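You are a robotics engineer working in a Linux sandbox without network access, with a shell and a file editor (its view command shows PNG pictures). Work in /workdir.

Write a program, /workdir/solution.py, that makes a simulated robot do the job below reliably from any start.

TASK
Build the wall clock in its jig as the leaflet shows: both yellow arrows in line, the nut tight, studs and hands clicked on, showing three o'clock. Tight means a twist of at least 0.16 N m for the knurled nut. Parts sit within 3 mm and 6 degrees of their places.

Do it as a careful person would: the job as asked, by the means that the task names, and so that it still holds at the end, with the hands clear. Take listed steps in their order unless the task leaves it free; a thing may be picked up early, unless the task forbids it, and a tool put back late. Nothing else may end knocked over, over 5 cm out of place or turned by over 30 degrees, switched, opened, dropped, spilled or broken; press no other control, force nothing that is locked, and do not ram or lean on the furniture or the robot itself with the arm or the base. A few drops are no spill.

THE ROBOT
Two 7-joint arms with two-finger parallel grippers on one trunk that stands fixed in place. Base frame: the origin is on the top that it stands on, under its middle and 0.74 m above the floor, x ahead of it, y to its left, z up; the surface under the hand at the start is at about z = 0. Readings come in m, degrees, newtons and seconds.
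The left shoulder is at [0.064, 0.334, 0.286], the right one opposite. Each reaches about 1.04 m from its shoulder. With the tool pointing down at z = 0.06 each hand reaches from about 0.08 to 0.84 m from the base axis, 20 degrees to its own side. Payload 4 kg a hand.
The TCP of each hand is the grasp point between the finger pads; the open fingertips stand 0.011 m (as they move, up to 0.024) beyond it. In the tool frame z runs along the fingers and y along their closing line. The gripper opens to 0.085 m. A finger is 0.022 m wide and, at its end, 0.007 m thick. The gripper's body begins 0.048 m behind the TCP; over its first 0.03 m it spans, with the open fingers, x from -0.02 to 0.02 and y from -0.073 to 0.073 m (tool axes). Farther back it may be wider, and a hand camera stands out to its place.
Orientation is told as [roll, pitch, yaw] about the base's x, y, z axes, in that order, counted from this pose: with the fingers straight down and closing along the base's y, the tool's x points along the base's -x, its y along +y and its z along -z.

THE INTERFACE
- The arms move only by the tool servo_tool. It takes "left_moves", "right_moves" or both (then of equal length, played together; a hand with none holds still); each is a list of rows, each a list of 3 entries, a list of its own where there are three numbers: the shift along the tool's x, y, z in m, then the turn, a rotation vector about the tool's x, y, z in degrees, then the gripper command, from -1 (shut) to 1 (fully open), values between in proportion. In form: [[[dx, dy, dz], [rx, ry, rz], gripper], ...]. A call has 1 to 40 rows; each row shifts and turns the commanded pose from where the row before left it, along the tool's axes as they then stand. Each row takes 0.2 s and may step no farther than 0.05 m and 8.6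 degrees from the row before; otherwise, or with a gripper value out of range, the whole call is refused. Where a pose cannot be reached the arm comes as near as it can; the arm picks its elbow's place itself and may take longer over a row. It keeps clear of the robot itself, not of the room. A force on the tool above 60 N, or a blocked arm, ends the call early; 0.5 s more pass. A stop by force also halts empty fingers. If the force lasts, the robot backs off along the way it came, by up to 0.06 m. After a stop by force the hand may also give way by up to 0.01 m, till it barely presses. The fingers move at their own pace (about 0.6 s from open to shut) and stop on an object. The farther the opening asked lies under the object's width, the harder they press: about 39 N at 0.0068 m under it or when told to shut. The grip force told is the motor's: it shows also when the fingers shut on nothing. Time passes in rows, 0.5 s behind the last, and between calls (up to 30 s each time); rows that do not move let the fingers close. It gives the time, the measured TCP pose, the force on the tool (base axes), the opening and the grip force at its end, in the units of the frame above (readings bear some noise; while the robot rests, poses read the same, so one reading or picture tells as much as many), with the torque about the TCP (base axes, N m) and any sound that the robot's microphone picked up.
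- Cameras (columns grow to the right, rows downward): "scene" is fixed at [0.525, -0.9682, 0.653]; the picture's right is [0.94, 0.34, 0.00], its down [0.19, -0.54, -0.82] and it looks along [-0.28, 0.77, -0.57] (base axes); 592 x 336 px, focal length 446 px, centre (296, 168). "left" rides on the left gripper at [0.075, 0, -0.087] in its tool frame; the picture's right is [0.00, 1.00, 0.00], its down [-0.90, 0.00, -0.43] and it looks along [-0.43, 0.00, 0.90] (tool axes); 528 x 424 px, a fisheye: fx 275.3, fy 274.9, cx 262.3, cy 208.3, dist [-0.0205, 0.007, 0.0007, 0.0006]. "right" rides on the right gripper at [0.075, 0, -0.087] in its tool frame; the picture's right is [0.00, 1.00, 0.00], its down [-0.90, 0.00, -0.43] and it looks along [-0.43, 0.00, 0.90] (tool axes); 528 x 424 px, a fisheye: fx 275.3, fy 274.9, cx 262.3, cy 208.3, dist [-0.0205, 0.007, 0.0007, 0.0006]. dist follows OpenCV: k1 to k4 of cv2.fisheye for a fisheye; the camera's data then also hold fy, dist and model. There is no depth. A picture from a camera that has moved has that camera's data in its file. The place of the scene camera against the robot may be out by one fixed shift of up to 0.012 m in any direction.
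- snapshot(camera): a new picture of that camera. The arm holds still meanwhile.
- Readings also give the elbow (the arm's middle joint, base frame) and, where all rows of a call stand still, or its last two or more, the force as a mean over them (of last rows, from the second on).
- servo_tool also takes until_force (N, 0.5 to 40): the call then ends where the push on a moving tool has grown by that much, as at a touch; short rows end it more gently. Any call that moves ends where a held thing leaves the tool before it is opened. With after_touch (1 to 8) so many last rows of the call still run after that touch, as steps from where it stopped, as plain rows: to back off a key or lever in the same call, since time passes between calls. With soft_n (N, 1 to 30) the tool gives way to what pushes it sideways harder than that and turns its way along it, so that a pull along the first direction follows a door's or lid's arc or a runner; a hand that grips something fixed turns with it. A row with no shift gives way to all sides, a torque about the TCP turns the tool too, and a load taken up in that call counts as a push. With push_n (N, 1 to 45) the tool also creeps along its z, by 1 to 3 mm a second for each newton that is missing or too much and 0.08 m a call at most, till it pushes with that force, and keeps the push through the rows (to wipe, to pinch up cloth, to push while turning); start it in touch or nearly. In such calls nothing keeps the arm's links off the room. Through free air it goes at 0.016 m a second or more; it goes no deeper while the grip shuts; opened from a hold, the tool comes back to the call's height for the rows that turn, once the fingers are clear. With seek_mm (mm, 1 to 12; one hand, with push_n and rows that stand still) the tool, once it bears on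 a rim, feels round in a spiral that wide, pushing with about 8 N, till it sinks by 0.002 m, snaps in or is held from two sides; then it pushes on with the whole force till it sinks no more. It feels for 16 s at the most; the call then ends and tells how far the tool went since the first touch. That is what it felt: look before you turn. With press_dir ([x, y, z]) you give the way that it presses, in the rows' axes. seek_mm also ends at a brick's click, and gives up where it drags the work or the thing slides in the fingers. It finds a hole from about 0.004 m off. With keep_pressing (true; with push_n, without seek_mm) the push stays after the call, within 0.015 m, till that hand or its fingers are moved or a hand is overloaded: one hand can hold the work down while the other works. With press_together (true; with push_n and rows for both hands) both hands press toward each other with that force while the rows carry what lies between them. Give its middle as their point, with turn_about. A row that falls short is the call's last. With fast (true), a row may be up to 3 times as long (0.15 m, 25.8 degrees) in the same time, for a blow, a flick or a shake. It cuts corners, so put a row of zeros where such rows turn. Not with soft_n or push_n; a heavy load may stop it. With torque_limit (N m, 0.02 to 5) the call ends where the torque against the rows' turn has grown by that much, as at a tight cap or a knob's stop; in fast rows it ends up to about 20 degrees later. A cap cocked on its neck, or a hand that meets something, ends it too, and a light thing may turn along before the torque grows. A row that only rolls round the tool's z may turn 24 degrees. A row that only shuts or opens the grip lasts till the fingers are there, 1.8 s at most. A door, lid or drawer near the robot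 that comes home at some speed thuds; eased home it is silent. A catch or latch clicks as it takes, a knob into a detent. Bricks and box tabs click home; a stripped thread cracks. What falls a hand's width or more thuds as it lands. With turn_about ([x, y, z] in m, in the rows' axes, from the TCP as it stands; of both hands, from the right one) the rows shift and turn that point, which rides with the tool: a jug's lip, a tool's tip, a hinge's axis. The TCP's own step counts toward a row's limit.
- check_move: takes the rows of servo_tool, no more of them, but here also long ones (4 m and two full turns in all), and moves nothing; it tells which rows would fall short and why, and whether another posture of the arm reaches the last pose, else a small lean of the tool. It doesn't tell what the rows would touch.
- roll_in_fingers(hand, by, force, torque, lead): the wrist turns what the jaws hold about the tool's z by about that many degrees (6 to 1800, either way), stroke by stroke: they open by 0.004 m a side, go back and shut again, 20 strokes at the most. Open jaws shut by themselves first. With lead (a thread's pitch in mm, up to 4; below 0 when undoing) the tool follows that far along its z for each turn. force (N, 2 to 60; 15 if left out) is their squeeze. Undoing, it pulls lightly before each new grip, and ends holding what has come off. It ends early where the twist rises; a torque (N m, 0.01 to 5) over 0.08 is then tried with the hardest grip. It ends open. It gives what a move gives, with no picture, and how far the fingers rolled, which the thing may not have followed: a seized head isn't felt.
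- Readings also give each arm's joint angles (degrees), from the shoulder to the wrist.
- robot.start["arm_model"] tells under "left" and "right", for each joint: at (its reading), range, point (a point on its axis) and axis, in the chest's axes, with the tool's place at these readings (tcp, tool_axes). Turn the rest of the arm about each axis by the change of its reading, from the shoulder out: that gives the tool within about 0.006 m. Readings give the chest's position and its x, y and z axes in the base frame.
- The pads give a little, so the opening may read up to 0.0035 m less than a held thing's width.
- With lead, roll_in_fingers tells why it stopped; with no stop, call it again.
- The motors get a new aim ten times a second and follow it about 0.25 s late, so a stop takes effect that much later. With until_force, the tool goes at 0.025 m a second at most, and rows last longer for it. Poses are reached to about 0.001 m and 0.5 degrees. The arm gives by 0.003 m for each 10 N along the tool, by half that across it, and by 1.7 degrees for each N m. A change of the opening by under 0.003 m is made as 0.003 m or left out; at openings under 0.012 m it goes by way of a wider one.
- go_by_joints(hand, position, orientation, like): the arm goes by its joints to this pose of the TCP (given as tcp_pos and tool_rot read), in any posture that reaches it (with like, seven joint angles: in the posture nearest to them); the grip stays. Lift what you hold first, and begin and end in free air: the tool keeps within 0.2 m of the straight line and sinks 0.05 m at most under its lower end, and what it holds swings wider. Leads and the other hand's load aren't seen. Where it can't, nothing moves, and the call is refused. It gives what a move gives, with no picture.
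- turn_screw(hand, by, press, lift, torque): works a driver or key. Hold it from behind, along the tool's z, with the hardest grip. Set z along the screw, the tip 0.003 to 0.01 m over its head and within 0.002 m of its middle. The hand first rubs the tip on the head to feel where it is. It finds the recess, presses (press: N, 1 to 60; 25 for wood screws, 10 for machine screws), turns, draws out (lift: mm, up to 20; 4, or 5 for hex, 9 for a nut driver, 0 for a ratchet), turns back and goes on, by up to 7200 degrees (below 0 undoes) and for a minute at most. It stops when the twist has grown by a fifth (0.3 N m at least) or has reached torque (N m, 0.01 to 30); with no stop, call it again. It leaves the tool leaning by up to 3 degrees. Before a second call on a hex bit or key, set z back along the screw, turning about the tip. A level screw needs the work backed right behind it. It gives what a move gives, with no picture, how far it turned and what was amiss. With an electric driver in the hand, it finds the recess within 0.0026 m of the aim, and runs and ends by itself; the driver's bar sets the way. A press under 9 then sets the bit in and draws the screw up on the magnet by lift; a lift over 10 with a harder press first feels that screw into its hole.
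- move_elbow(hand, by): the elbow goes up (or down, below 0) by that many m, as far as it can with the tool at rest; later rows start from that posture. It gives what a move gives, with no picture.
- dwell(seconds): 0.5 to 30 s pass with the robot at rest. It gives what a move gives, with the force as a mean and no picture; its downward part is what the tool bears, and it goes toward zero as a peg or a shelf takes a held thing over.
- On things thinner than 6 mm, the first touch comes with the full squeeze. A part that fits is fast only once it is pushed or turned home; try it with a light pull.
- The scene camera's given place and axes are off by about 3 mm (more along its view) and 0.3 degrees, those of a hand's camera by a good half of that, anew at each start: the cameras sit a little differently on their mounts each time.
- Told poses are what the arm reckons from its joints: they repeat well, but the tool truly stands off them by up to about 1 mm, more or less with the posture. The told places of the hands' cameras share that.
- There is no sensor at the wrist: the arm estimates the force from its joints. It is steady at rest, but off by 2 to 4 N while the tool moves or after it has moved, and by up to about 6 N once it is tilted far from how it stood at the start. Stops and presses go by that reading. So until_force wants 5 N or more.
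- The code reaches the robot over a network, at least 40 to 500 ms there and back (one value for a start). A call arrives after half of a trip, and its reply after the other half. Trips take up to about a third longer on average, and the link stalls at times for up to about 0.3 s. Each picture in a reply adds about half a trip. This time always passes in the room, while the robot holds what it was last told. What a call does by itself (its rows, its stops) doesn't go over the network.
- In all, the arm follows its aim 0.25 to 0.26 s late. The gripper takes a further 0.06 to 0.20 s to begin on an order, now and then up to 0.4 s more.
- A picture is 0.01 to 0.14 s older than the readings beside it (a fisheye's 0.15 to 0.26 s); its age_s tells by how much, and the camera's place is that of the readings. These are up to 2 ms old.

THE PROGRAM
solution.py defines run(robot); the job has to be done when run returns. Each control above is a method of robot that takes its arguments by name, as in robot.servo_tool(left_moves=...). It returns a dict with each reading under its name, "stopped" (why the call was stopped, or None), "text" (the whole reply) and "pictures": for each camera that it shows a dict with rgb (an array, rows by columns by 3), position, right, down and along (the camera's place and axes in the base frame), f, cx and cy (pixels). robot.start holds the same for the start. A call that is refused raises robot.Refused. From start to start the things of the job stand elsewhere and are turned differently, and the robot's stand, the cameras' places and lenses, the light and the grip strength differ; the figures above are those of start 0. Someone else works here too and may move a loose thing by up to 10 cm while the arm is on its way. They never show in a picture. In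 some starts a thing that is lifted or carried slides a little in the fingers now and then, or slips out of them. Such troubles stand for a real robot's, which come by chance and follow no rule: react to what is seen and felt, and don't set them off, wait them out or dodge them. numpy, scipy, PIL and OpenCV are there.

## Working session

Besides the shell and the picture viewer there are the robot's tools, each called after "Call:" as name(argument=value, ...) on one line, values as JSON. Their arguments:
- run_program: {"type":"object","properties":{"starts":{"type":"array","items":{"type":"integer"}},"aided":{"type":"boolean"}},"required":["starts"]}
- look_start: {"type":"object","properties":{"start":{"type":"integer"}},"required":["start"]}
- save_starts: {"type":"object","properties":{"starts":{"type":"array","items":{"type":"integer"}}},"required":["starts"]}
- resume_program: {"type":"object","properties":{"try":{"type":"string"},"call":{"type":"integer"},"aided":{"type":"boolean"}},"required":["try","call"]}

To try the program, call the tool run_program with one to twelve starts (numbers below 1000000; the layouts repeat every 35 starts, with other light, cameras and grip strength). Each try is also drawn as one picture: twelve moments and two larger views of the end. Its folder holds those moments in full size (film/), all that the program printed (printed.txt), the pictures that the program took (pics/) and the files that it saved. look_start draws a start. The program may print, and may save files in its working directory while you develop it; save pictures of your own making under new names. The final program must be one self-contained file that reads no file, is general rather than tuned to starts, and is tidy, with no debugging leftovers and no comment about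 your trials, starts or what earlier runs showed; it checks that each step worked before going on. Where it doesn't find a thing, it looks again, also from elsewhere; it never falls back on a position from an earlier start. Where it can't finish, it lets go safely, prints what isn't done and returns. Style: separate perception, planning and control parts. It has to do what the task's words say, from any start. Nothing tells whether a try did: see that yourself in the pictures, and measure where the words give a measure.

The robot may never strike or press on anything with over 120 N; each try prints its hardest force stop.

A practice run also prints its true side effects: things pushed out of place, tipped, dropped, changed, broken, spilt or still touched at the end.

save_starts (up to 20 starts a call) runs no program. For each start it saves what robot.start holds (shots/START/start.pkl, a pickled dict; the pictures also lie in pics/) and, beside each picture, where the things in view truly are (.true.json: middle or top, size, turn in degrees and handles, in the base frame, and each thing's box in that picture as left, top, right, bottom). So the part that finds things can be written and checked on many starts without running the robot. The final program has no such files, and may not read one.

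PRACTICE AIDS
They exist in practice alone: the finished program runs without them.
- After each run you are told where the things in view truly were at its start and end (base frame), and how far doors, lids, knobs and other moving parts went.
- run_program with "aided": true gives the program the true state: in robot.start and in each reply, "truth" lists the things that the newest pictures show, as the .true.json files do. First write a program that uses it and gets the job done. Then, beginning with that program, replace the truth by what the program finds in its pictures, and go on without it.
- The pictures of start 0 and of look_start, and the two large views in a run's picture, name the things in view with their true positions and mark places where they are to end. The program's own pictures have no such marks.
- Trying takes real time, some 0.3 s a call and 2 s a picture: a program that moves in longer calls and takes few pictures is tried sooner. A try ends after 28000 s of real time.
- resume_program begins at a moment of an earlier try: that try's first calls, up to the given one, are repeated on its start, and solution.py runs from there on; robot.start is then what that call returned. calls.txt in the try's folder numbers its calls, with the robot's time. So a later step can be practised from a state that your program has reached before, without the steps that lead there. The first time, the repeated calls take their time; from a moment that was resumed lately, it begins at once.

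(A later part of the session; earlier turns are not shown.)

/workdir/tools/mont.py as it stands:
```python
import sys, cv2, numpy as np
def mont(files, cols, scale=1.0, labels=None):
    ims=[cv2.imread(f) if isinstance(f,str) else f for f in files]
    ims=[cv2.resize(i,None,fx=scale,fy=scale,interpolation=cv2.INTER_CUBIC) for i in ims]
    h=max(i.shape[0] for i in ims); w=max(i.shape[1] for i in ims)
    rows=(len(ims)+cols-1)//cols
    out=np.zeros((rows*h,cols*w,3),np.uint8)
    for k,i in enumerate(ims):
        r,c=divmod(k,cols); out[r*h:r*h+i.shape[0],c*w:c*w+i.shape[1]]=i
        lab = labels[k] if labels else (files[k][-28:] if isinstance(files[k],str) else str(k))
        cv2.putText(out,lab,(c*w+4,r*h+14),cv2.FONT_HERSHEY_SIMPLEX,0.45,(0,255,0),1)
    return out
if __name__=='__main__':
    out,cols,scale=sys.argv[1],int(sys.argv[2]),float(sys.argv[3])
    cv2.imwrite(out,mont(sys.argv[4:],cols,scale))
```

```bash
cd /workdir; cat tools/fake.py; cat tools/data.py; cat tools/dev.py; cat tools/truth.py; cat tools/lg.sh; ls; ls exp tools; ls runs 2>/dev/null | tail -20
```

```text
"""dry run of solution.py on a kinematic stand-in (pictures are the start's): catches typos"""
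import sys, pickle, os, numpy as np
sys.path.insert(0,'/workdir/tools'); from truth import things
os.makedirs('/tmp/dry',exist_ok=True); os.chdir('/tmp/dry')
ns={}; exec(compile(open('/workdir/solution.py').read(),'solution.py','exec'),ns); globals().update({k:v for k,v in ns.items() if not k.startswith('__')})
class Fake:
    class Refused(Exception): pass
    def __init__(s,st):
        s.start=pickle.load(open(f'/workdir/shots/{st}/start.pkl','rb')); s.start['truth']=things(st); s.d=dict(s.start); s.c={h:Chain(s.start,h) for h in('left','right')}
        s.q={h:np.array(s.start[h+'_joint angles']) for h in s.c}
    def rep(s,**k):
        for h in s.c:
            T=s.c[h].forward(s.q[h])[0]; s.d[h+'_tcp_pos']=T.p.tolist(); s.d[h+'_tool_rot']=Rotation.from_matrix(T.R@DOWN).as_euler('xyz',degrees=True).round(1).tolist(); s.d[h+'_joint angles']=s.q[h].tolist()
        s.d['time_s']=round(s.d['time_s'],1)
        return {**s.d,'text':'',**k}
    def servo_tool(s,**kw):
        for h in s.c:
            rows=kw.get(h+'_moves')
            if not rows: continue
            T=s.c[h].forward(s.q[h])[0]
            for d,r,g in rows:
                assert np.linalg.norm(d)<=0.05 and np.linalg.norm(r)<=(24 if r[0]==r[1]==0 else 8.6) and len(rows)<=40
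                T=T@Pose(d,Rotation.from_rotvec(r,degrees=True).as_matrix()); s.d[h+'_width']=(g+1)/2*0.085
                q=s.c[h].track(s.q[h],T)
                if q is not None: s.q[h]=q
        s.d['time_s']+=0.5+0.2*len(kw.get('left_moves') or kw.get('right_moves'))
        return s.rep()
    def go_by_joints(s,hand,position,orientation,like):
        s.d['time_s']+=max(2.6,np.abs(s.q[hand]-like).max()/20); s.q[hand]=np.array(like); return s.rep()
    def __getattr__(s,n): return lambda **k: s.rep()
if os.environ.get('NOCAL'): ns['fit_mount']=lambda views,shape,pose:(views[0].tool.inverse()@views[0].camera,pose)
f=Fake(int(sys.argv[1]) if len(sys.argv)>1 else 0)
ns['run'](f); print('sim time',f.d['time_s'])
exec(open('/workdir/tools/dev.py').read())
RUNS=['021_start%d'%s for s in (1,7,9,12,15,18,20,21,23)]
NAME={'movement':'clock movement','disc':'poured disc','gold stud':'gold hour stud','white stud':'white hour stud'}
KN={NAME.get(k.name,k.name):k for k in SMALL_KINDS+[DISC_KIND]}
def scene_of(r):
    d=load(r,'index'); J=Pose(*[e for e in d['index'] if e['kind']=='cal'][0]['jig']); sc=Scene()
    sc.furnish(J, Pose(J.apply([0.183, 0.033, 0]), J.R @ turn(Y, 30))); sc.fixtures+=[(TRAY, J @ Pose([-0.0609, -0.1974, 0])), (RACK, J @ Pose([0.0758, -0.1872, 0]))]; sc.loose.append(Part(DISC_KIND,J@Pose.level([.06,.215,.05],25)))
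    return d,sc
import glob, pickle, sys, json, time
for f in sorted(glob.glob('/workdir/src/[1-6]*.py')): exec(compile(open(f).read(),f,'exec'))
sys.path.insert(0,'/workdir/tools')
from mont import mont
np.set_printoptions(suppress=True,linewidth=160)
def load(run,name): return pickle.load(open(f'/workdir/runs/{run}/{name}.pkl','rb'))
def start(s): return pickle.load(open(f'/workdir/shots/{s}/start.pkl','rb'))
M0=Pose(MOUNT.p+np.array([-0.72,-0.41,-0.6])*MM, MOUNT.R@turn([0.27,-0.146,-0.04],0.31).T)
def oldview(run,name,mount=None):
    d=load(run,name); h=d['cam']
    T=Pose(d[h+'_tcp_pos'],Rotation.from_euler('xyz',d[h+'_tool_rot'],degrees=True).as_matrix()@DOWN)
    v=View(d['pic'],T@(mount or M0),T,d[h+'_width']); v.raw=d['pic']['rgb']; return v
def show(view,items=(),ctr=None,n=40,k=6,gamma=0.8,edges=True):
    """crop round 3D point ctr with outlines of (shape,pose)"""
    im=(getattr(view,'raw',None)/255. if hasattr(view,'raw') else view.rgb)[...,::-1]
    im=(255*np.clip(im/max(0.4,np.percentile(im,99.5)),0,1)**gamma).astype(np.uint8)
    if ctr is None: x0=y0=0
    else:
        u=view.project(np.asarray(ctr,float)); x0,y0=int(np.clip(u[0],0,im.shape[1]))-n,int(np.clip(u[1],0,im.shape[0]))-n
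        im=cv2.copyMakeBorder(im,n,n,n,n,0)[y0+n:y0+3*n,x0+n:x0+3*n]
    im=cv2.resize(im,None,fx=k,fy=k,interpolation=cv2.INTER_CUBIC)
    for it in items:
        e=Edges(view,it[0],it[1],1.5,tint=it[2] if len(it)>2 else None)
        if len(e.points)==0: continue
        for p,a in zip(e.pixels,e.agreement()):
            q=(p-(x0,y0)+0.5)*k-0.5
            cv2.circle(im,(int(round(q[0])),int(round(q[1]))),1 if k>=2 else 0,(0,255,0) if a>0.4 else (255,0,255),-1)
    return im
def tri(views,pix):
    A=np.zeros((3,3)); b=np.zeros(3)
    for v,u in zip(views,pix):
        d=v.ray(np.array(u,float)); M=np.eye(3)-np.outer(d,d); A+=M; b+=M@v.camera.p
    return np.linalg.solve(A,b)
def measure(make,x0,views,sig=None,reaches=(4,3,2,1.5,1.5,1.5),tint=None):
    """make(x)->list of (shape,pose); fits parameters x by edges (sample counts must not change for small steps)"""
    x=np.array(x0,float); sig=np.full(len(x),3.0) if sig is None else np.array(sig,float)
    for reach in reaches:
        H=np.diag(sig**-2.0); g=-(x-x0)/sig**2; base=make(x); alt=[make(x+np.eye(len(x))[i]*1e-4) for i in range(len(x))]
        for j,(sh,po) in enumerate(base):
            W=po.apply(sh.points); dW=np.array([(a[j][1].apply(a[j][0].points)-W)/1e-4 if len(a[j][0].points)==len(W) else W*0 for a in alt])
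            for v in views:
                e=Edges(v,sh,po,reach,[b for i,b in enumerate(base) if i!=j],tint)
                if not len(e.points): continue
                idx=np.argmin(((e.points[:,None]-W[None])**2).sum(-1),1)
                J=np.einsum('pnk,nk->np',dW[:,idx],e.gradient); w=e.weights(0.6*reach)
                H+=J.T@(J*w[:,None]); g+=J.T@(w*e.offsets)
        x+=np.linalg.solve(H,g)
    return x
def labview(run,name):
    d=load(run,name); v=View(d['pic'],Pose(*d['cam']),Pose(*d['tool']),d['opening']); v.raw=d['pic']['rgb']; return v
def recview(run,name):
    d=load(run,name); pic=dict(d['pic']); pic['rgb']=cv2.imdecode(pic.pop('png'),-1)
    v=View(pic,Pose(*d['cam']),Pose(*d['tool']),d['opening']); v.raw=pic['rgb']; v.truth=d['truth']; v.name=name; v.hand=d['hand']; return v
import json,sys,pickle
def things(s):
    out={}
    for c in ('scene','left','right'):
        for t in json.load(open(f'/workdir/shots/{s}/pics/000_{c}.true.json'))['things']:
            out[(t['name'],tuple(t['centre']))]=t
    return sorted(out.values(),key=lambda t:t['name'])
if __name__=='__main__':
    for s in range(35):
        T=things(s)
        d=pickle.load(open(f'/workdir/shots/{s}/start.pkl','rb'))
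        print('---',s,'L',d['left_tcp_pos'],d['left_tool_rot'],'R',d['right_tcp_pos'],d['right_tool_rot'],'chest',d['chest position'])
        print('   ', ' | '.join(f"{t['name'][:9]} {t['centre']} y{t['yaw']:.0f} t{t['tilt']}" for t in T if 'stud' not in t['name']))
        print('   gold', [t['tilt'] for t in T if 'gold' in t['name']],'white',[t['tilt'] for t in T if 'white' in t['name']])
#!/bin/bash
# lg.sh run [from-call]: short log
awk -v from="${2:-0}" '/^  #/{split($1,a,"#"); on=(a[2]+0>=from)} on||from==0{print}' /workdir/runs/$1/log.txt | grep -v 'snapshot' | sed -E "s/(left|right) joints allow a turn about the tool's z of: \[[^]]*\]( \| )?//g; s/ q=\[[^]]*\]//g; s/stopped in row ([0-9]+) \((left|right) hand\): the force on the tool changed by as much as was asked; the commanded pose now lies on the row's line, as far along as the tool got/STOP\1/g; s/servo_tool //; s/ +/ /g" | grep -v -E '^ TEXT ?(STOP[0-9]*)?$' | cut -c1-${3:-330}
exp
pics
runs
shots
solution.py
src
start0
tools
v
exp:
a1.py
a10.py
a11.py
a2.py
a3.py
a4.py
a5.py
a6.py
a7.py
a8.py
a9.py
b1.py
base.py
e1.py
e2.py
e3.py
e4.py
kin.py
lab.py
rec.py

tools:
build.py
data.py
dev.py
fake.py
ld.py
lg.sh
lq.sh
mont.py
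t2.py
truth.py
013_start0
014_start0
015_start0
016_start0
017_start0
018_start0
019_start0
020_start0
021_start1
021_start12
021_start15
021_start18
021_start20
021_start21
021_start23
021_start3
021_start31
021_start6
021_start7
021_start9
```

```bash
cd /workdir && cat exp/lab.py; cat exp/b1.py
```

```text
import pickle, time, os
np.set_printoptions(suppress=True, linewidth=200, precision=2)
LOG = open('log.txt', 'w')
def say(*a):
    print(*a, file=LOG); LOG.flush()
class Rec:
    def __init__(s, robot, st):
        s.r = robot; s.Refused = robot.Refused; s.n = 0
        s.start = dict(robot.start)
        if 'arm_model' not in s.start or robot.start['time_s'] > 0:
            base = pickle.load(open(f'/workdir/shots/{st}/start.pkl', 'rb'))
            s.base = base
        else: s.base = s.start
    def __getattr__(s, name):
        def f(**kw):
            t = time.time(); rep = getattr(s.r, name)(**kw); s.n += 1
            hands = [h for h in ('left', 'right') if h + '_moves' in kw or kw.get('hand') == h]
            opt = {k: v for k, v in kw.items() if 'moves' not in k and k not in ('position', 'orientation', 'like', 'hand')}
            say(f"  #{s.n} {name} {opt} t={rep.get('time_s')}", *[f"{h[0]} n={len(kw.get(h+'_moves',[]))} p={np.array(rep[h+'_tcp_pos'])*1000} r={rep[h+'_tool_rot']} F={rep[h+'_wrist_force']} M={rep[h+'_moment']} w={rep[h+'_width']} g={rep[h+'_gripper_force']} q={np.round(rep[h+'_joint angles']).astype(int)}" for h in hands], rep['stopped'] or '')
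            extra = [l for l in rep['text'].split('\n') if not l.startswith(('left_', 'right_', 'time_s', 'chest'))]
            if name != 'snapshot' and extra: say('     TEXT', ' | '.join(extra)[:600])
            return rep
        return f
def tool_at(p, yaw, lean=0.0):
    """camera side toward yaw; lean>0: fingers point toward the camera side"""
    R = turn(Z, yaw + 180) @ DOWN
    return Pose(p, R @ turn(Y, lean))
class Lab:
    def __init__(s, robot, st=0, jig=None):
        s.rec = Rec(robot, st); s.rig = Rig(s.rec)
        now = dict(s.rig.readings); s.rig.readings.update(s.rec.base)
        s.L, s.R = Arm(s.rig, 'left'), Arm(s.rig, 'right'); s.rig.readings.update(now)
        if 0: s.R.mount = Pose(MOUNT.p + np.array([-0.72, -0.41, -0.6]) * MM, MOUNT.R @ turn([0.27, -0.146, -0.04], 0.31).T)
        for a in (s.L, s.R): a.chain.rest = np.array([0, -8, 0, 62, 0, 105, 150.0 * (1 if a is s.L else -1)])
        s.jig = jig or Pose.level([0.3245, -0.128, 0], 45)
        J = s.jig
        leaf = Pose(J.apply([0.183, 0.033, 0]), J.R @ turn(Y, 30))
        s.fix = {'table': (Shape([box((-2000, 2000), (-2000, 2000), (-100, 0))], spacing=5000), Pose()),
                 'walls': (Shape([box((420, 600), (-2000, 2000), (0, 2000)), box((-2000, 2000), (770, 900), (0, 2000))], spacing=5000), J),
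                 'leaf': (Shape([box((-8, 60), (-215, 215), (0, 320))], spacing=5000), leaf),
                 'jig': (JIG, J), 'tray': (TRAY, J @ Pose([-0.0609, -0.1974, 0])), 'rack': (RACK, J @ Pose([0.0758, -0.1872, 0])),
                 'ped': (PEDESTAL, J @ Pose([0.059, 0.2153, 0]))}
        s.n = 0
    def mover(s, arm, held=None, margin=2):
        other = s.L if arm is s.R else s.R
        probes = hand_probes(arm.opening, margin)
        if held is not None: probes = np.vstack([probes, held])
        return Mover(arm.chain, [*s.fix.values(), *TRUNK, *other.chain.bodies(other.joints)], probes)
    def go(s, arm, goal, onward=(), held=None):
        t = time.time(); m = s.mover(arm, held); q = m.posture_for(goal, onward)
        if q is None: raise Setback('no posture')
        legs = m.route(arm.joints, goal, q, onward)
        if legs is None: raise Setback('no route')
        say('go', arm.hand, goal.p * 1000, ''.join('L' if isinstance(l, Pose) else 'J' for l in legs), 'plan %.2f' % (time.time() - t))
        arm.follow(legs)
    def look(s, arm, name):
        v = arm.look(); pic = s.rig.readings['pictures'][arm.hand]
        pickle.dump(dict(pic=pic, tool=(v.tool.p, v.tool.R), cam=(v.camera.p, v.camera.R), opening=v.opening), open(name + '.pkl', 'wb'))
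        return v
    def fit(s, name, shape, guess, views, **kw):
        f = fit_outline(shape, guess, views, **kw)
        say('fit', name, f.pose.p * 1000, 'moved', (f.pose.p - guess.p) * 1000, 'yaw %.1f tilt %.1f score %.2f n %d' % (f.pose.yaw, f.pose.tilt, f.score, f.count))
        return f.pose
    def settle(s, arm, goal, tol=0.25):
        for _ in range(3):
            if arm.pose.gap(goal)[0] < tol * MM: break
            arm.glide(goal)
    def park(s, arm):
        q = arm.chain.rest.copy(); q[6] = np.clip(arm.joints[6], -150, 150)
        m = s.mover(arm)
        for q2, h in itertools.product((-8, -20), (0, 0.2, 0.3)):
            q[1] = q2; q[3] = 54 - q2 * 1.5
            legs, trail = m._trace(arm.joints, [arm.pose.raised(max(0, h - arm.pose.p[2])), q])
            if trail and all(m.fits(x) for x in trail[1:]): return arm.follow(legs)
        raise Setback('cannot park')
    def calibrate(s, A):
        s.park(s.L if A is s.R else s.R)
        g = tool_at(s.jig.p + Z * 0.13, heading(s.jig.p - A.chain.shoulder)); q = next(A.chain.postures(g)); vs = []
        for i, q7 in enumerate(np.array([-110, 0, 110]) * np.sign(-A.joints[6])):
            q[6] = q7
            if i == 0: s.go(A, A.chain.forward(q)[0])
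            else: A.swing(q)
            vs.append(s.look(A, f'{A.hand}_cal{i}'))
        A.mount, A.jig = fit_mount(vs, JIG, s.jig); say('mount', A.mount.p * 1000, 'jig', A.jig.p * 1000, A.jig.yaw)
    def save(s, name, **more):
        P = lambda v: (v.p, v.R)
        pickle.dump(dict(L=P(s.L.mount), R=P(s.R.mount), Lj=P(s.L.jig), Rj=P(s.R.jig), grips=(s.L.grip, s.R.grip), more={k: P(v) for k, v in more.items()}), open(name + '.state', 'wb'))
        say('CHECKPOINT', name, 'call', s.rec.n)
    def restore(s, path):
        d = pickle.load(open('/workdir/runs/' + path + '.state', 'rb'))
        s.L.mount, s.R.mount, s.L.jig, s.R.jig = (Pose(*d[k]) for k in ('L', 'R', 'Lj', 'Rj')); s.L.grip, s.R.grip = d['grips']
        return {k: Pose(*v) for k, v in d['more'].items()}
    def pick(s, A, name, shape, guess, yaw, tip_z, width, open_by=0.012, squeeze=0.01):
        """vertical grasp; tip_z = fingertip height in the part's frame"""
        at = lambda pose: tool_at(pose.p + Z * (tip_z + fingertip(width)), yaw(pose) if callable(yaw) else yaw)
        s.go(A, at(guess).raised(0.055)); A.set_grip(min(FULL_OPENING, width + open_by + 0.01)); v = s.look(A, name + '_seen')
        pose = s.fit(name, shape, guess, [v], reaches=(8, 5, 3, 2, 1.5, 1.5))
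        A.set_grip(width + open_by); A.glide(at(pose).raised(0.015)); A.feel(at(pose), 8); A.set_grip(max(0, width - squeeze))
        grasp = A.pose.inverse() @ pose; grasp.p[1] = 0
        A.glide(A.pose.raised(0.06))
        return grasp
    def inhand(s, A, name, shape, grasp, v):
        held = s.fit(name + ' held', shape, A.pose @ grasp, [v], shift=(2, 0.5, 0.1), swing=(0.5, 0.5, 2), axes=A.pose.R, reaches=(4, 3, 2, 1.5, 1.5))
        return A.pose.inverse() @ held
    def both(s, start, goal, GL, GR, step=0.012, **kw):
        d, a = start.gap(goal); n = int(max(d / step, a / 3)) + 1
        path = [start.toward(goal, i / n) for i in range(n + 1)]
        rows = {f'{A.hand}_moves': [A.rows(p @ G, q @ G, 1)[0] for p, q in zip(path, path[1:])] for A, G in ((s.L, GL), (s.R, GR))}
        return s.rig.call('servo_tool', **rows, **kw)['stopped']
def run(robot):
    rec = Rec(robot); rig = Rig(rec); scene = Scene(); crew = Crew(rig, scene); index = []; known = {}
    def note(kind, views, **more):
        index.append(dict(kind=kind, views=[v.name for v in views], **more))
        for t in rec.last_truth or []: known[(t['name'], tuple(t['centre']))] = t
    for t in robot.start.get('truth', []): known[(t['name'], tuple(t['centre']))] = t
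    try:
        arm = crew.active
        for p in ((0.25, 0, 0.40),):
            a, q, _ = crew.easiest(lambda arm: [[Pose(p, tool_down(y))] for y in (180, 150, 210)], [arm])
            crew.go(a, q); note('overview', [a.look()])
        disc = [t for t in known.values() if t['name'] == 'poured disc'][0]; c = np.array(disc['centre']) * [1, 1, 0]
        yaw = 0 if c[1] > 0.3 else 45
        J = Pose.level(c - turn(Z, yaw) @ [0.059, 0.2153, 0], yaw)
        scene.furnish(J, Pose(J.apply([0.183, 0.033, 0]), J.R @ turn(Y, 30)), [(TRAY, J @ Pose([-0.0609, -0.1974, 0])), (RACK, J @ Pose([0.0758, -0.1872, 0])), (DISC, Pose(c + Z * 0.05))])
        for t in known.values():
            if t['name'] == 'clock movement': scene.fixtures.append((MOVEMENT, Pose.level(np.array(t['centre']) * [1, 1, 0], t['yaw'] + 90)))
        for a in crew.arms():
            n = rec.n; jig = crew.calibrate(a); say('cal', a.hand, a.mount.p * 1000, jig.p * 1000, jig.yaw)
            index.append(dict(kind='cal', hand=a.hand, jig=(jig.p, jig.R), mount=(a.mount.p, a.mount.R), calls=(n, rec.n)))
        for u, v in ((0.05, 0.12), (-0.2, 0.05), (-0.2, -0.25), (0.0, -0.12), (0.15, -0.33)):
            try: note('survey', crew.look_at(J.apply([u, v, 0]), (0.34, 0.30, 0.38)))
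            except Setback as e: say('SETBACK survey', u, v, e)
        todo = list(known.values())
        while todo:
            t = min(todo, key=lambda t: np.linalg.norm(np.array(t['centre']) - crew.active.pose.p)); todo.remove(t)
            big = t['name'] in ('poured disc', 'clock movement')
            try: note('close', crew.look_at(np.array(t['centre']) + np.random.normal(0, 0.003, 3) * [1, 1, 0], (0.24, 0.28) if t['name'] == 'poured disc' else (0.2, 0.24) if big else (0.16, 0.19, 0.23), 0.08), thing=t)
            except Setback as e: say('SETBACK close', t['name'], t['centre'], e)
        for a in crew.arms(): crew.park(a)
    except Setback as e:
        say('SETBACK', e, traceback.format_exc()); print('setback', e)
    pickle.dump(dict(index=index, known=list(known.values()), start=dict(rec.start, pictures=None)), open('index.pkl', 'wb'))
```

View /workdir/start0/pics/000_scene.png

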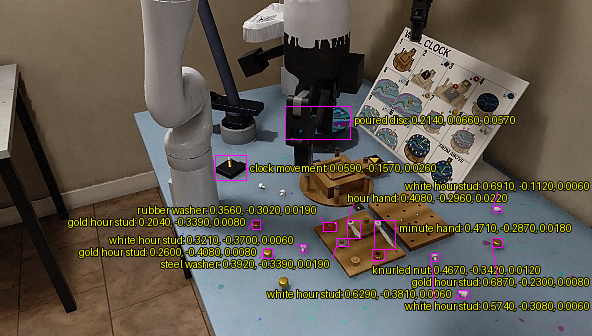

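```bash
cd /workdir && cat /tmp/t10.py /tmp/t11.py /tmp/t18.py /tmp/t7.py; cat exp/a7.py | head -80; ls runs/021_start1 | head -20
```

```text
exec(open('/workdir/tools/data.py').read())
out={}
for r in RUNS[int(sys.argv[1])::2]:
    d,sc=scene_of(r); t=time.time(); n=0; hist=[]
    for e in d['index']:
        if e['kind']!='close' or e['thing']['name']=='poured disc': continue
        vs=[recview(r,x) for x in e['views']]; c=np.array(e['thing']['centre'])*[1,1,0]+Z*.012
        before=list(sc.loose); sc.take_stock(vs,c,0.05); n+=1
        hist+=[(p.kind.name,p.pose.p,p.pose.R,(p.trust,p.measured),e['views']) for p in sc.loose if p not in before]
    out[r]=([(p.kind.name,p.pose.p,p.pose.R,p.trust) for p in sc.loose],hist,(time.time()-t)/n)
pickle.dump(out,open('/tmp/t10_%s.pkl'%sys.argv[1],'wb'))
exec(open('/workdir/tools/data.py').read())
out={**pickle.load(open('/tmp/t10_0.pkl','rb')),**pickle.load(open('/tmp/t10_1.pkl','rb'))}; KK={k.name:k for k in KN.values()}; ims=[];lab=[]
for r in RUNS:
    d,sc=scene_of(r); parts,hist,t=out[r]; o=[]
    def truth(name,p,R):
        k=KK[name]; c=Pose(p,R).apply((k.shape.low+k.shape.high)/2)
        return [th for th in d['known'] if KN[th['name']] is k and np.linalg.norm(c-th['centre'])<0.006]
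    got=[truth(*x[:3])[0] for x in parts if truth(*x[:3])]
    for name,p,R,tr,vs in hist:
        th=truth(name,p,R)
        if not th or abs(th[0]['tilt']-Pose(p,R).tilt)>12:
            ims.append(show(recview(r,vs[0]),[(KK[name].shape,Pose(p,R),KK[name].finish.tint)],p,n=24,k=3)); lab.append('%s %s %.2f %.2f %d'%(r[9:],name[:2],*tr,Pose(p,R).tilt)+('!' if th else ''))
    print(r[9:],'%.1fs'%t,'missed',[(th['name'],th['tilt']) for th in d['known'] if th not in got],{k.name[:5]:len([x for x in parts if x[0]==k.name]) for k in SMALL_KINDS})
cv2.imwrite('v/a.png',mont(ims,11,1,lab))
S={}
for r in RUNS:
    d,sc=scene_of(r)
    for name,p,R,tr,vs in out[r][1]:
        if truth(name,p,R): S.setdefault(name,[]).append(tr)
for n,x in S.items(): print(n,np.percentile(x,[0,5,50],axis=0).T.round(2).tolist())
print([l for l in lab if l.endswith("!")])
exec(open('/workdir/tools/data.py').read())
res={}
for r in RUNS[int(sys.argv[1])::2]:
    d,sc=scene_of(r); S=Survey(sc,sc.jig.p,0.56); S.views=[recview(r,e['views'][0]) for e in d['index'] if e['kind']=='survey']; t=time.time(); o=[]
    for k in SMALL_KINDS[::-1]:
        S.checked=[]; seq=[]; T=[np.array(th['centre']) for th in d['known'] if KN[th['name']] is k]; O=[np.array(th['centre']) for th in d['known'] if KN[th['name']] is not k]; left=len(T)
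        for i in range(k.count+5):
            s,p=S.best_sighting(k)
            if p is None: break
            S.checked.append(p); hit=[c for c in T if apart(c,p)<.02]; oth=any(apart(c,p)<.03 for c in O); left-=len(hit)
            if hit or not oth: seq.append(('%d' if hit else '(%d)')%(s*100))
            if left<=0 and len(seq)>k.count: break
        o.append(k.name[:2]+' '+' '.join(seq)+('!' if left>0 else ''))
    print(r[9:],'%.0fs'%(time.time()-t),' | '.join(o))
exec(open('/workdir/tools/data.py').read())
ims=[]
for r in RUNS:
    d,sc=scene_of(r); v=recview(r,d['index'][0]['views'][0]); t=time.time(); J=sc.jig; scr=list(TRUNK); o=[]; it=[]
    for shape,level in ((JIG,.04),(RACK,.012),(TRAY,.008)):
        f=find_fixture(v,shape,level,scr); scr.append((shape,f.pose)); L=J.inverse()@f.pose; o.append('%.2f %s %d'%(f.score,(L.p[:2]*1000).round(),L.yaw)); it.append((shape,f.pose))
        if shape is JIG: jf=f
    g=find_fixture(v,JIG,.04,scr); h=find_fixture(v,TRAY,.008,scr)
    f=find_leaflet(v,jf.pose); L=J.inverse()@f.pose
    print(r[9:],' | '.join(o),'| leaf %.2f %d'%(f.score,f.length),(L.p[:2]*1000).round(),round(L.yaw),'false %.2f %.2f'%(g.score,h.score),'%.1fs'%(time.time()-t))
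    ims.append(show(v,it+[(LEAFLET,f.pose,whiteness)],k=2))
cv2.imwrite('v/a.png',mont([ims[0],ims[2]],2,.9))
def run(robot):
    b = Lab(robot); L, R = b.L, b.R
    st = b.restore('014_start0/nuton'); D = st['D']; b.fix['disc'] = (DISC, D)
    def see(name):
        v = b.look(R, name); d = b.fit('disc', DISC, D, [v], shift=(3, 3, 0.1), swing=(.1, .1, 5), reaches=(8, 5, 3, 2, 1.5, 1.5))
        b.fit('nut', NUT, Pose(d.p * [1, 1, 0] + Z * 0.070), [v], shift=(.3, .3, 4)); return d
    try:
        for i in range(9):
            rep = b.rig.call('roll_in_fingers', hand='right', by=180 if i == 0 else 360, force=15, torque=0.25, lead=1.0)
            R.grip = R.opening; D = see(f'n{i}')
            R.glide(tool_at(D.p * [1, 1, 0] + Z * (0.0675 + 0.024), R.pose.yaw))
            if i == 3: b.save('nutmid', D=D)
            if rep['stopped']: break
        b.save('nutdown', D=D)
        b.rig.call('roll_in_fingers', hand='right', by=180, force=15, torque=0.25, lead=1.0); D = see('again')
        R.glide(tool_at(D.p * [1, 1, 0] + Z * (0.0675 + 0.024), R.pose.yaw))
        b.rig.call('roll_in_fingers', hand='right', by=180, force=15, torque=0.5, lead=1.0); D = see('again2')
        R.glide(tool_at(D.p * [1, 1, 0] + Z * (0.0675 + 0.024), R.pose.yaw))
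        R.set_grip(0.0)
        for i in range(8):
            R.play([[[0, 0, 0], [0, 0, 8], -1]]); b.rig.call('dwell', seconds=0.5)
        see('again3')
    except Setback as e:
        say('SETBACK', e)
calls.txt
film
film.png
index.pkl
log.txt
pics
printed.txt
solution.py
v0002.pkl
v0005.pkl
v0007.pkl
v0009.pkl
v0014.pkl
v0016.pkl
v0018.pkl
v0020.pkl
v0022.pkl
v0024.pkl
v0026.pkl
v0028.pkl
```

```bash
cd /workdir && grep -l "both(" exp/*.py; cat exp/a3.py exp/a4.py exp/a5.py
```

```text
exp/a4.py
exp/a5.py
exp/lab.py
def run(robot):
    b = Lab(robot); L, R = b.L, b.R
    try:
        b.calibrate(R); b.calibrate(L)
        mov = Pose.level([0.0564, -0.1654, 0], 73)
        grasp = b.pick(L, 'mov', MOVEMENT, mov, lambda p: p.yaw + 90, 0.0085, 0.056, 0.018)
        seat = L.jig.raised(0.04)
        b.go(L, (seat @ grasp.inverse()).raised(0.03), held=grasp.apply(MOVEMENT.vertices())); v = b.look(L, 'movover')
        grasp = b.inhand(L, 'mov', MOVEMENT, grasp, v); T = seat @ grasp.inverse()
        L.glide(T.raised(0.012)); L.feel(T.raised(-0.004), step=0.002); say('seat gap', (L.pose.p - T.p) * 1000)
        L.set_grip(0.066); L.glide(L.pose.raised(0.07)); v = b.look(L, 'movin')
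        movL = b.fit('movin', MOVEMENT, seat, [v]); b.park(L)
        # rubber washer
        grasp = b.pick(R, 'rub', RUBBER_WASHER, Pose([0.356, -0.302, 0.018]), 135, -0.002, 0.026, squeeze=0.003)
        b.save('rub', grasp=grasp, movL=movL)
        T = tool_at(R.jig.p + Z * 0.12, 135); b.go(R, T); v = b.look(R, 'rubover')
        grasp = b.inhand(R, 'rub', RUBBER_WASHER, grasp, v)
        mov = b.fit('mov by right', MOVEMENT, R.jig.raised(0.04), [v], shift=(3, 3, 0.1), screens=[(RUBBER_WASHER, R.pose @ grasp)])
        def over(z, off=(0, 0, 0)): return T.shifted(mov.p * [1, 1, 0] + Z * z + np.array(off) * MM - (T @ grasp).p)
        for off in ((0, 0, 0), (1, 0, 0), (-1, 0, 0), (0, 1.5, 0)):
            R.glide(over(0.094, off)); R.feel(over(0.068, off), step=0.002)
            say('TRY', off, 'washer at', ((R.pose @ grasp).p - mov.p * [1, 1, 0]) * 1000); b.look(R, f'rubtry{off[0]}{off[1]}')
            R.glide(R.pose.raised(0.094 - (R.pose @ grasp).p[2]))
            v = R.look(); grasp = b.inhand(R, 'rub', RUBBER_WASHER, grasp, v)
            mov = b.fit('mov by right', MOVEMENT, mov, [v], shift=(3, 3, 0.1), screens=[(RUBBER_WASHER, R.pose @ grasp)])
        R.glide(over(0.094)); R.feel(over(0.0585), step=0.002); R.set_grip(0.036); R.glide(R.pose.raised(0.06)); b.look(R, 'rubon')
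        b.save('rubon', mov=mov, movL=movL)
    except Setback as e:
        say('SETBACK', e)
def run(robot):
    b = Lab(robot); L, R = b.L, b.R
    st = b.restore('011_start0/rubon'); mov = st['mov']
    try:
        c = mov.p * [1, 1, 0]
        for name, w, z in (('pin', 0.0, 0.091), ('sleeve', 0.0042, 0.085), ('bush', 0.008, 0.077), ('washer', 0.014, 0.074)):
            R.set_grip(w); R.glide(tool_at(c + Z * (0.097 + 0.024), 135)); R.feel(tool_at(c + Z * (0.024 + (z - 0.008 if name != 'washer' else 0.055)), 135), step=0.001)
            say('TOUCH', name, R.pose.p[2] * 1000 - 24, 'w', R.opening); b.look(R, 'touch' + name); R.glide(tool_at(R.pose.p * [1, 1, 0] + Z * 0.125, 135))
        R.set_grip(0.06); R.glide(tool_at(c + Z * 0.135, 135)); b.look(R, 'rubdown')
        # disc
        D0 = Pose.level([0.2143, 0.0658, 0.05], 70.2)
        def grips(D, phi, w, gap):
            r = np.sqrt(0.09 ** 2 - (w / 2) ** 2) + 0.011 + gap; z = Z * (0.001 + fingertip(w))
            return [D.inverse() @ tool_at(D.p + direction(phi) * r + z, phi + 180), D.inverse() @ tool_at(D.p - direction(phi) * r + z, phi + 180)]
        w = 0.06; phi = 175
        GL, GR = grips(D0, phi, w, 0.006)
        L.set_grip(w)
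        b.go(R, tool_at([0.45, -0.2, 0.15], -10)); b.go(L, (D0 @ GL).raised(0.06)); b.go(R, (D0 @ GR).raised(0.06))
        v = b.look(L, 'discseen'); D0 = b.fit('disc', DISC, D0, [v], shift=(3, 3, 0.2), swing=(.1, .1, 2))
        L.glide((D0 @ GL).raised(0.02)); L.feel(D0 @ GL, 8); R.glide((D0 @ GR).raised(0.02)); R.feel(D0 @ GR, 8)
        b.save('atdisc', mov=mov, D0=D0, movL=st['movL'])
        def squeeze(gap, n=4, **kw):
            G = grips(D0, phi, w, gap)
            return b.rig.call('servo_tool', left_moves=L.rows(L.pose, D0 @ G[0], n), right_moves=R.rows(R.pose, D0 @ G[1], n), **kw)
        squeeze(0.001); squeeze(-0.003, 8)
        v = b.look(L, 'discgrip'); D1 = b.fit('disc gripped', DISC, D0, [v], shift=(3, 3, 0.2), swing=(.1, .1, 2))
        GL, GR = D1.inverse() @ L.pose, D1.inverse() @ R.pose
        b.both(D1, D1.raised(0.02), GL, GR, step=0.004)
        v = b.look(L, 'disclift'); b.fit('disc lifted', DISC, L.pose @ GL.inverse(), [v], shift=(3, 3, 3), swing=(2, 2, 2))
        b.both(D1.raised(0.02), D1.raised(0.055), GL, GR)
        D2 = Pose.level(c + Z * 0.105, R.jig.yaw)
        b.both(D1.raised(0.055), D2, GL, GR)
        v = b.look(L, 'discover'); D3 = b.fit('disc over', DISC, L.pose @ GL.inverse(), [v], shift=(3, 3, 3), swing=(2, 2, 2))
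        b.look(R, 'discoverR')
        b.save('discover', mov=mov, D3=D3, movL=st['movL'])
    except Setback as e:
        say('SETBACK', e)
def run(robot):
    b = Lab(robot); L, R = b.L, b.R
    st = b.restore('012_start0/atdisc'); mov = st['mov']; D0 = st['D0']
    try:
        c = (mov.p + L.jig.p - R.jig.p) * [1, 1, 0]
        def grips(D, phi, w, gap):
            r = np.sqrt(0.09 ** 2 - (w / 2) ** 2) + 0.011 + gap; z = Z * (0.001 + fingertip(w))
            return [D.inverse() @ tool_at(D.p + direction(phi) * r + z, phi + 180), D.inverse() @ tool_at(D.p - direction(phi) * r + z, phi + 180)]
        w = 0.06; phi = 175
        G = grips(D0, phi, w, -0.007)
        b.rig.call('servo_tool', left_moves=L.rows(L.pose, D0 @ G[0], 10), right_moves=R.rows(R.pose, D0 @ G[1], 10))
        def see(name, guess):
            return b.fit(name, DISC, guess, [b.look(L, name)], shift=(3, 3, 3), swing=(2, 2, 2), reaches=(6, 4, 3, 2, 1.5, 1.5))
        D1 = see('discgrip', D0)
        GL, GR = D1.inverse() @ L.pose, D1.inverse() @ R.pose
        b.both(D1, D1.raised(0.055), GL, GR, step=0.008)
        D2 = Pose.level(c + Z * 0.105, L.jig.yaw)
        b.both(D1.raised(0.055), D2, GL, GR)
        D = see('discover', L.pose @ GL.inverse())
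        for off in ((1.5, 0), (0, -1), (0, 0)):
            GL, GR = D.inverse() @ L.pose, D.inverse() @ R.pose
            T = Pose.level(c + np.array([*off, 74]) * MM, L.jig.yaw)
            b.both(D, T, GL, GR, step=0.006); D = see(f'dischover{off[0]}{off[1]}', L.pose @ GL.inverse())
            GL, GR = D.inverse() @ L.pose, D.inverse() @ R.pose
            b.both(D, T.raised(-0.026 if off == (0, 0) else -0.014), GL, GR, step=0.002, until_force=6)
            D = see(f'discdown{off[0]}{off[1]}', L.pose @ GL.inverse()); say('TRY', off, (D.p - c) * 1000)
            if off != (0, 0):
                GL, GR = D.inverse() @ L.pose, D.inverse() @ R.pose
                b.both(D, D.raised(0.078 - D.p[2]), GL, GR, step=0.004); D = see('up', L.pose @ GL.inverse())
        out = unit(L.pose.p - R.pose.p) * [1, 1, 0] * 0.013
        b.rig.call('servo_tool', left_moves=L.rows(L.pose, L.pose.shifted(out), 6), right_moves=R.rows(R.pose, R.pose.shifted(-out), 6))
        b.rig.call('servo_tool', left_moves=L.rows(L.pose, L.pose.raised(0.06), 3), right_moves=R.rows(R.pose, R.pose.raised(0.06), 3))
        D = see('discon', D); b.park(L)
        b.save('discon', mov=mov, D=D)
    except Setback as e:
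        say('SETBACK', e)
```

```bash
cd /workdir && ls runs | head -30; tools/lg.sh 013_start0 0 260 | head -90
```

```text
003_start5
004_start0
005_start0
006_start0
007_start0
007_start1
007_start2
007_start3
008_start0
009_start0
010_start0
010_start1
010_start4
010_start5
011_start0
012_start0
013_start0
014_start0
015_start0
016_start0
017_start0
018_start0
019_start0
020_start0
021_start1
021_start12
021_start15
021_start18
021_start20
021_start21
 #1 {} t=187.8 l n=10 p=[120.9 74.8 69.6] r=[-0.5, -0.1, 174.7] F=[-12.7, 3.0, 2.8] M=[-0.52, -0.11, 0.14] w=0.06 g=0.9 r n=10 p=[311.4 57.4 71.8] r=[-0.2, 0.8, 174.9] F=[13.5, -4.4, -0.2] M=[0.35, 0.09, 0.1] w=0.0609 g=0.4 
fit discgrip [215.55 66.32 50.67] moved [0.89 0.45 0.49] yaw 70.0 tilt 1.1 score 0.86 n 348
 #3 {} t=190.2 l n=7 p=[121.3 75.4 124.1] r=[-0.6, -0.1, 174.5] F=[-13.1, 3.3, -2.8] M=[-0.59, -0.3, 0.02] w=0.0603 g=1.4 r n=7 p=[311.4 57.2 127.4] r=[-0.1, 0.8, 174.7] F=[13.7, -2.7, -0.7] M=[0.17, 0.03, -0.12] w=0.0609 g=1.1 
 #4 {} t=194.6 l n=19 p=[240.3 -80.1 125.7] r=[-0.8, -1.5, 149.6] F=[-9.8, 3.8, -0.4] M=[-0.35, -0.25, -0.26] w=0.0603 g=1.4 r n=19 p=[ 404.5 -177.3 123.6] r=[-0.1, -0.1, 149.7] F=[8.7, -4.4, -0.1] M=[0.09, 0.12, -0.35] w=0.0609 g=1.2 
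fit discover [ 322.22 -127.97 104.26] moved [ 0.18 -0.37 -0.19] yaw 44.5 tilt 0.5 score 0.85 n 346
 #6 {} t=196.8 l n=6 p=[241.1 -81.7 94.3] r=[-0.6, -1.1, 150.0] F=[-8.6, 4.7, 0.6] M=[-0.46, 0.05, 0.12] w=0.0603 g=1.3 r n=6 p=[ 406.3 -177.6 94.4] r=[-0.2, 0.6, 150.3] F=[10.3, -5.1, -0.1] M=[0.2, 0.16, -0.28] w=0.0609 g=1.5 
fit dischover1.50 [ 323.59 -129.3 73.93] moved [ 0.14 -0.17 0.41] yaw 44.8 tilt 0.1 score 0.91 n 345
 #8 {'until_force': 6} t=199.1 l n=7 p=[241. -81.5 80.9] r=[-0.8, -1.0, 150.4] F=[-8.2, 2.9, 0.4] M=[-0.23, -0.11, -0.02] w=0.0603 g=1.7 r n=7 p=[ 407.2 -176.3 80.5] r=[-0.2, 0.5, 150.5] F=[9.3, -5.0, -0.7] M=[0.41, -0.03, -0.12] w=0.0609 g=1.4 
fit discdown1.50 [ 323.83 -128.5 60.33] moved [-0.05 -0.02 -0.36] yaw 45.1 tilt 0.2 score 0.91 n 347
TRY (1.5, 0) [ 1.57 0.23 60.33]
 #10 {} t=201.0 l n=5 p=[240.7 -81.4 97.7] r=[-0.8, -1.0, 150.3] F=[-7.8, 2.4, -2.0] M=[-0.09, 0.06, -0.19] w=0.0603 g=1.2 r n=5 p=[ 406.4 -176.1 98. ] r=[-0.2, 0.5, 150.5] F=[10.2, -4.8, -1.2] M=[0.23, 0.05, -0.29] w=0.0609 g=1.5 
fit up [ 323.47 -128.6 77.37] moved [ 0.03 -0.05 0.24] yaw 45.0 tilt 0.2 score 0.92 n 346
 #12 {} t=202.2 l n=1 p=[239.7 -82.8 94.9] r=[-0.3, -0.9, 150.8] F=[-8.5, 4.8, -0.6] M=[-0.39, -0.07, -0.09] w=0.0603 g=0.7 r n=1 p=[ 406.4 -176.2 94.5] r=[0.0, 0.1, 151.1] F=[9.7, -4.9, -2.0] M=[0.26, -0.05, -0.35] w=0.0609 g=0.5 
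fit dischover0-1 [ 322.78 -129.31 74.1 ] moved [-0.06 0.12 -0.63] yaw 45.6 tilt 0.4 score 0.91 n 348
 #14 {'until_force': 6} t=204.7 l n=8 p=[239.9 -82.5 80.1] r=[-0.7, -0.8, 150.4] F=[-7.9, 1.3, 1.3] M=[0.18, 0.03, -0.08] w=0.0603 g=0.6 r n=8 p=[ 405.6 -177.2 80.9] r=[-0.4, 0.7, 150.6] F=[9.6, -4.4, -1.5] M=[0.18, 0.08, -0.31] w=0.0612 g=1.4 
fit discdown0-1 [ 322.78 -129.62 59.97] moved [ 0.03 -0.14 0.51] yaw 45.1 tilt 0.2 score 0.91 n 348
TRY (0, -1) [ 0.51 -0.89 59.97]
 #16 {} t=206.6 l n=5 p=[238.8 -82.7 98.3] r=[-0.7, -0.8, 150.3] F=[-11.1, 3.5, -1.8] M=[-0.3, -0.27, -0.06] w=0.0603 g=1.1 r n=5 p=[ 404.6 -177.5 98.4] r=[-0.3, 0.7, 150.5] F=[10.2, -4.9, -1.2] M=[0.13, 0.04, -0.52] w=0.0609 g=1.2 
fit up [ 321.57 -129.93 78.03] moved [-0.03 0.04 -0.14] yaw 45.0 tilt 0.1 score 0.91 n 349
 #18 {} t=207.8 l n=1 p=[239.6 -81.4 94.3] r=[-0.7, -0.8, 150.4] F=[-9.1, 3.9, -1.0] M=[-0.3, -0.06, -0.06] w=0.0603 g=1.8 r n=1 p=[ 405.7 -176.2 94.5] r=[-0.3, 0.7, 150.6] F=[9.8, -5.7, -0.9] M=[0.23, 0.06, -0.32] w=0.0609 g=1.2 
fit dischover00 [ 322.45 -128.41 73.77] moved [ 0. 0.07 -0.26] yaw 45.1 tilt 0.1 score 0.91 n 349
 #20 {'until_force': 6} t=211.4 l n=13 p=[239.9 -81.9 72.1] r=[-0.6, -0.7, 150.5] F=[-1.6, 2.3, 1.7] M=[-0.35, -0.34, 0.04] w=0.06 g=0.1 r n=13 p=[ 406.2 -176.2 72.6] r=[-0.4, 0.9, 150.7] F=[2.4, -3.2, 1.4] M=[0.19, 0.07, -0.14] w=0.0609 g=0.1 STOP13
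fit discdown00 [ 323.07 -128.79 51.9 ] moved [0.23 0.03 0.16] yaw 45.2 tilt 0.2 score 0.91 n 345
TRY (0, 0) [ 0.81 -0.05 51.9 ]
 #22 {} t=213.5 l n=6 p=[228.4 -75.6 71.7] r=[-0.6, -0.7, 150.5] F=[1.9, 0.5, 0.3] M=[-0.25, 0.16, -0.04] w=0.06 g=0.0 r n=6 p=[ 417.5 -183.3 72.9] r=[-0.4, 0.8, 150.7] F=[-0.2, -2.1, 2.0] M=[0.04, -0.01, -0.19] w=0.0609 g=0.0 
 #23 {} t=214.8 l n=3 p=[228.6 -75.1 132.3] r=[-0.6, -0.6, 150.6] F=[-0.4, 0.7, -1.0] M=[-0.34, -0.28, 0.07] w=0.06 g=0.0 r n=3 p=[ 417.6 -182.5 133.7] r=[-0.5, 0.9, 150.8] F=[0.4, -1.0, 0.3] M=[-0.01, -0.07, -0.15] w=0.0609 g=0.0 
fit discon [ 323.01 -128.9 51.49] moved [-0.07 -0.11 -0.41] yaw 45.2 tilt 0.1 score 0.83 n 373
SETBACK cannot park
```

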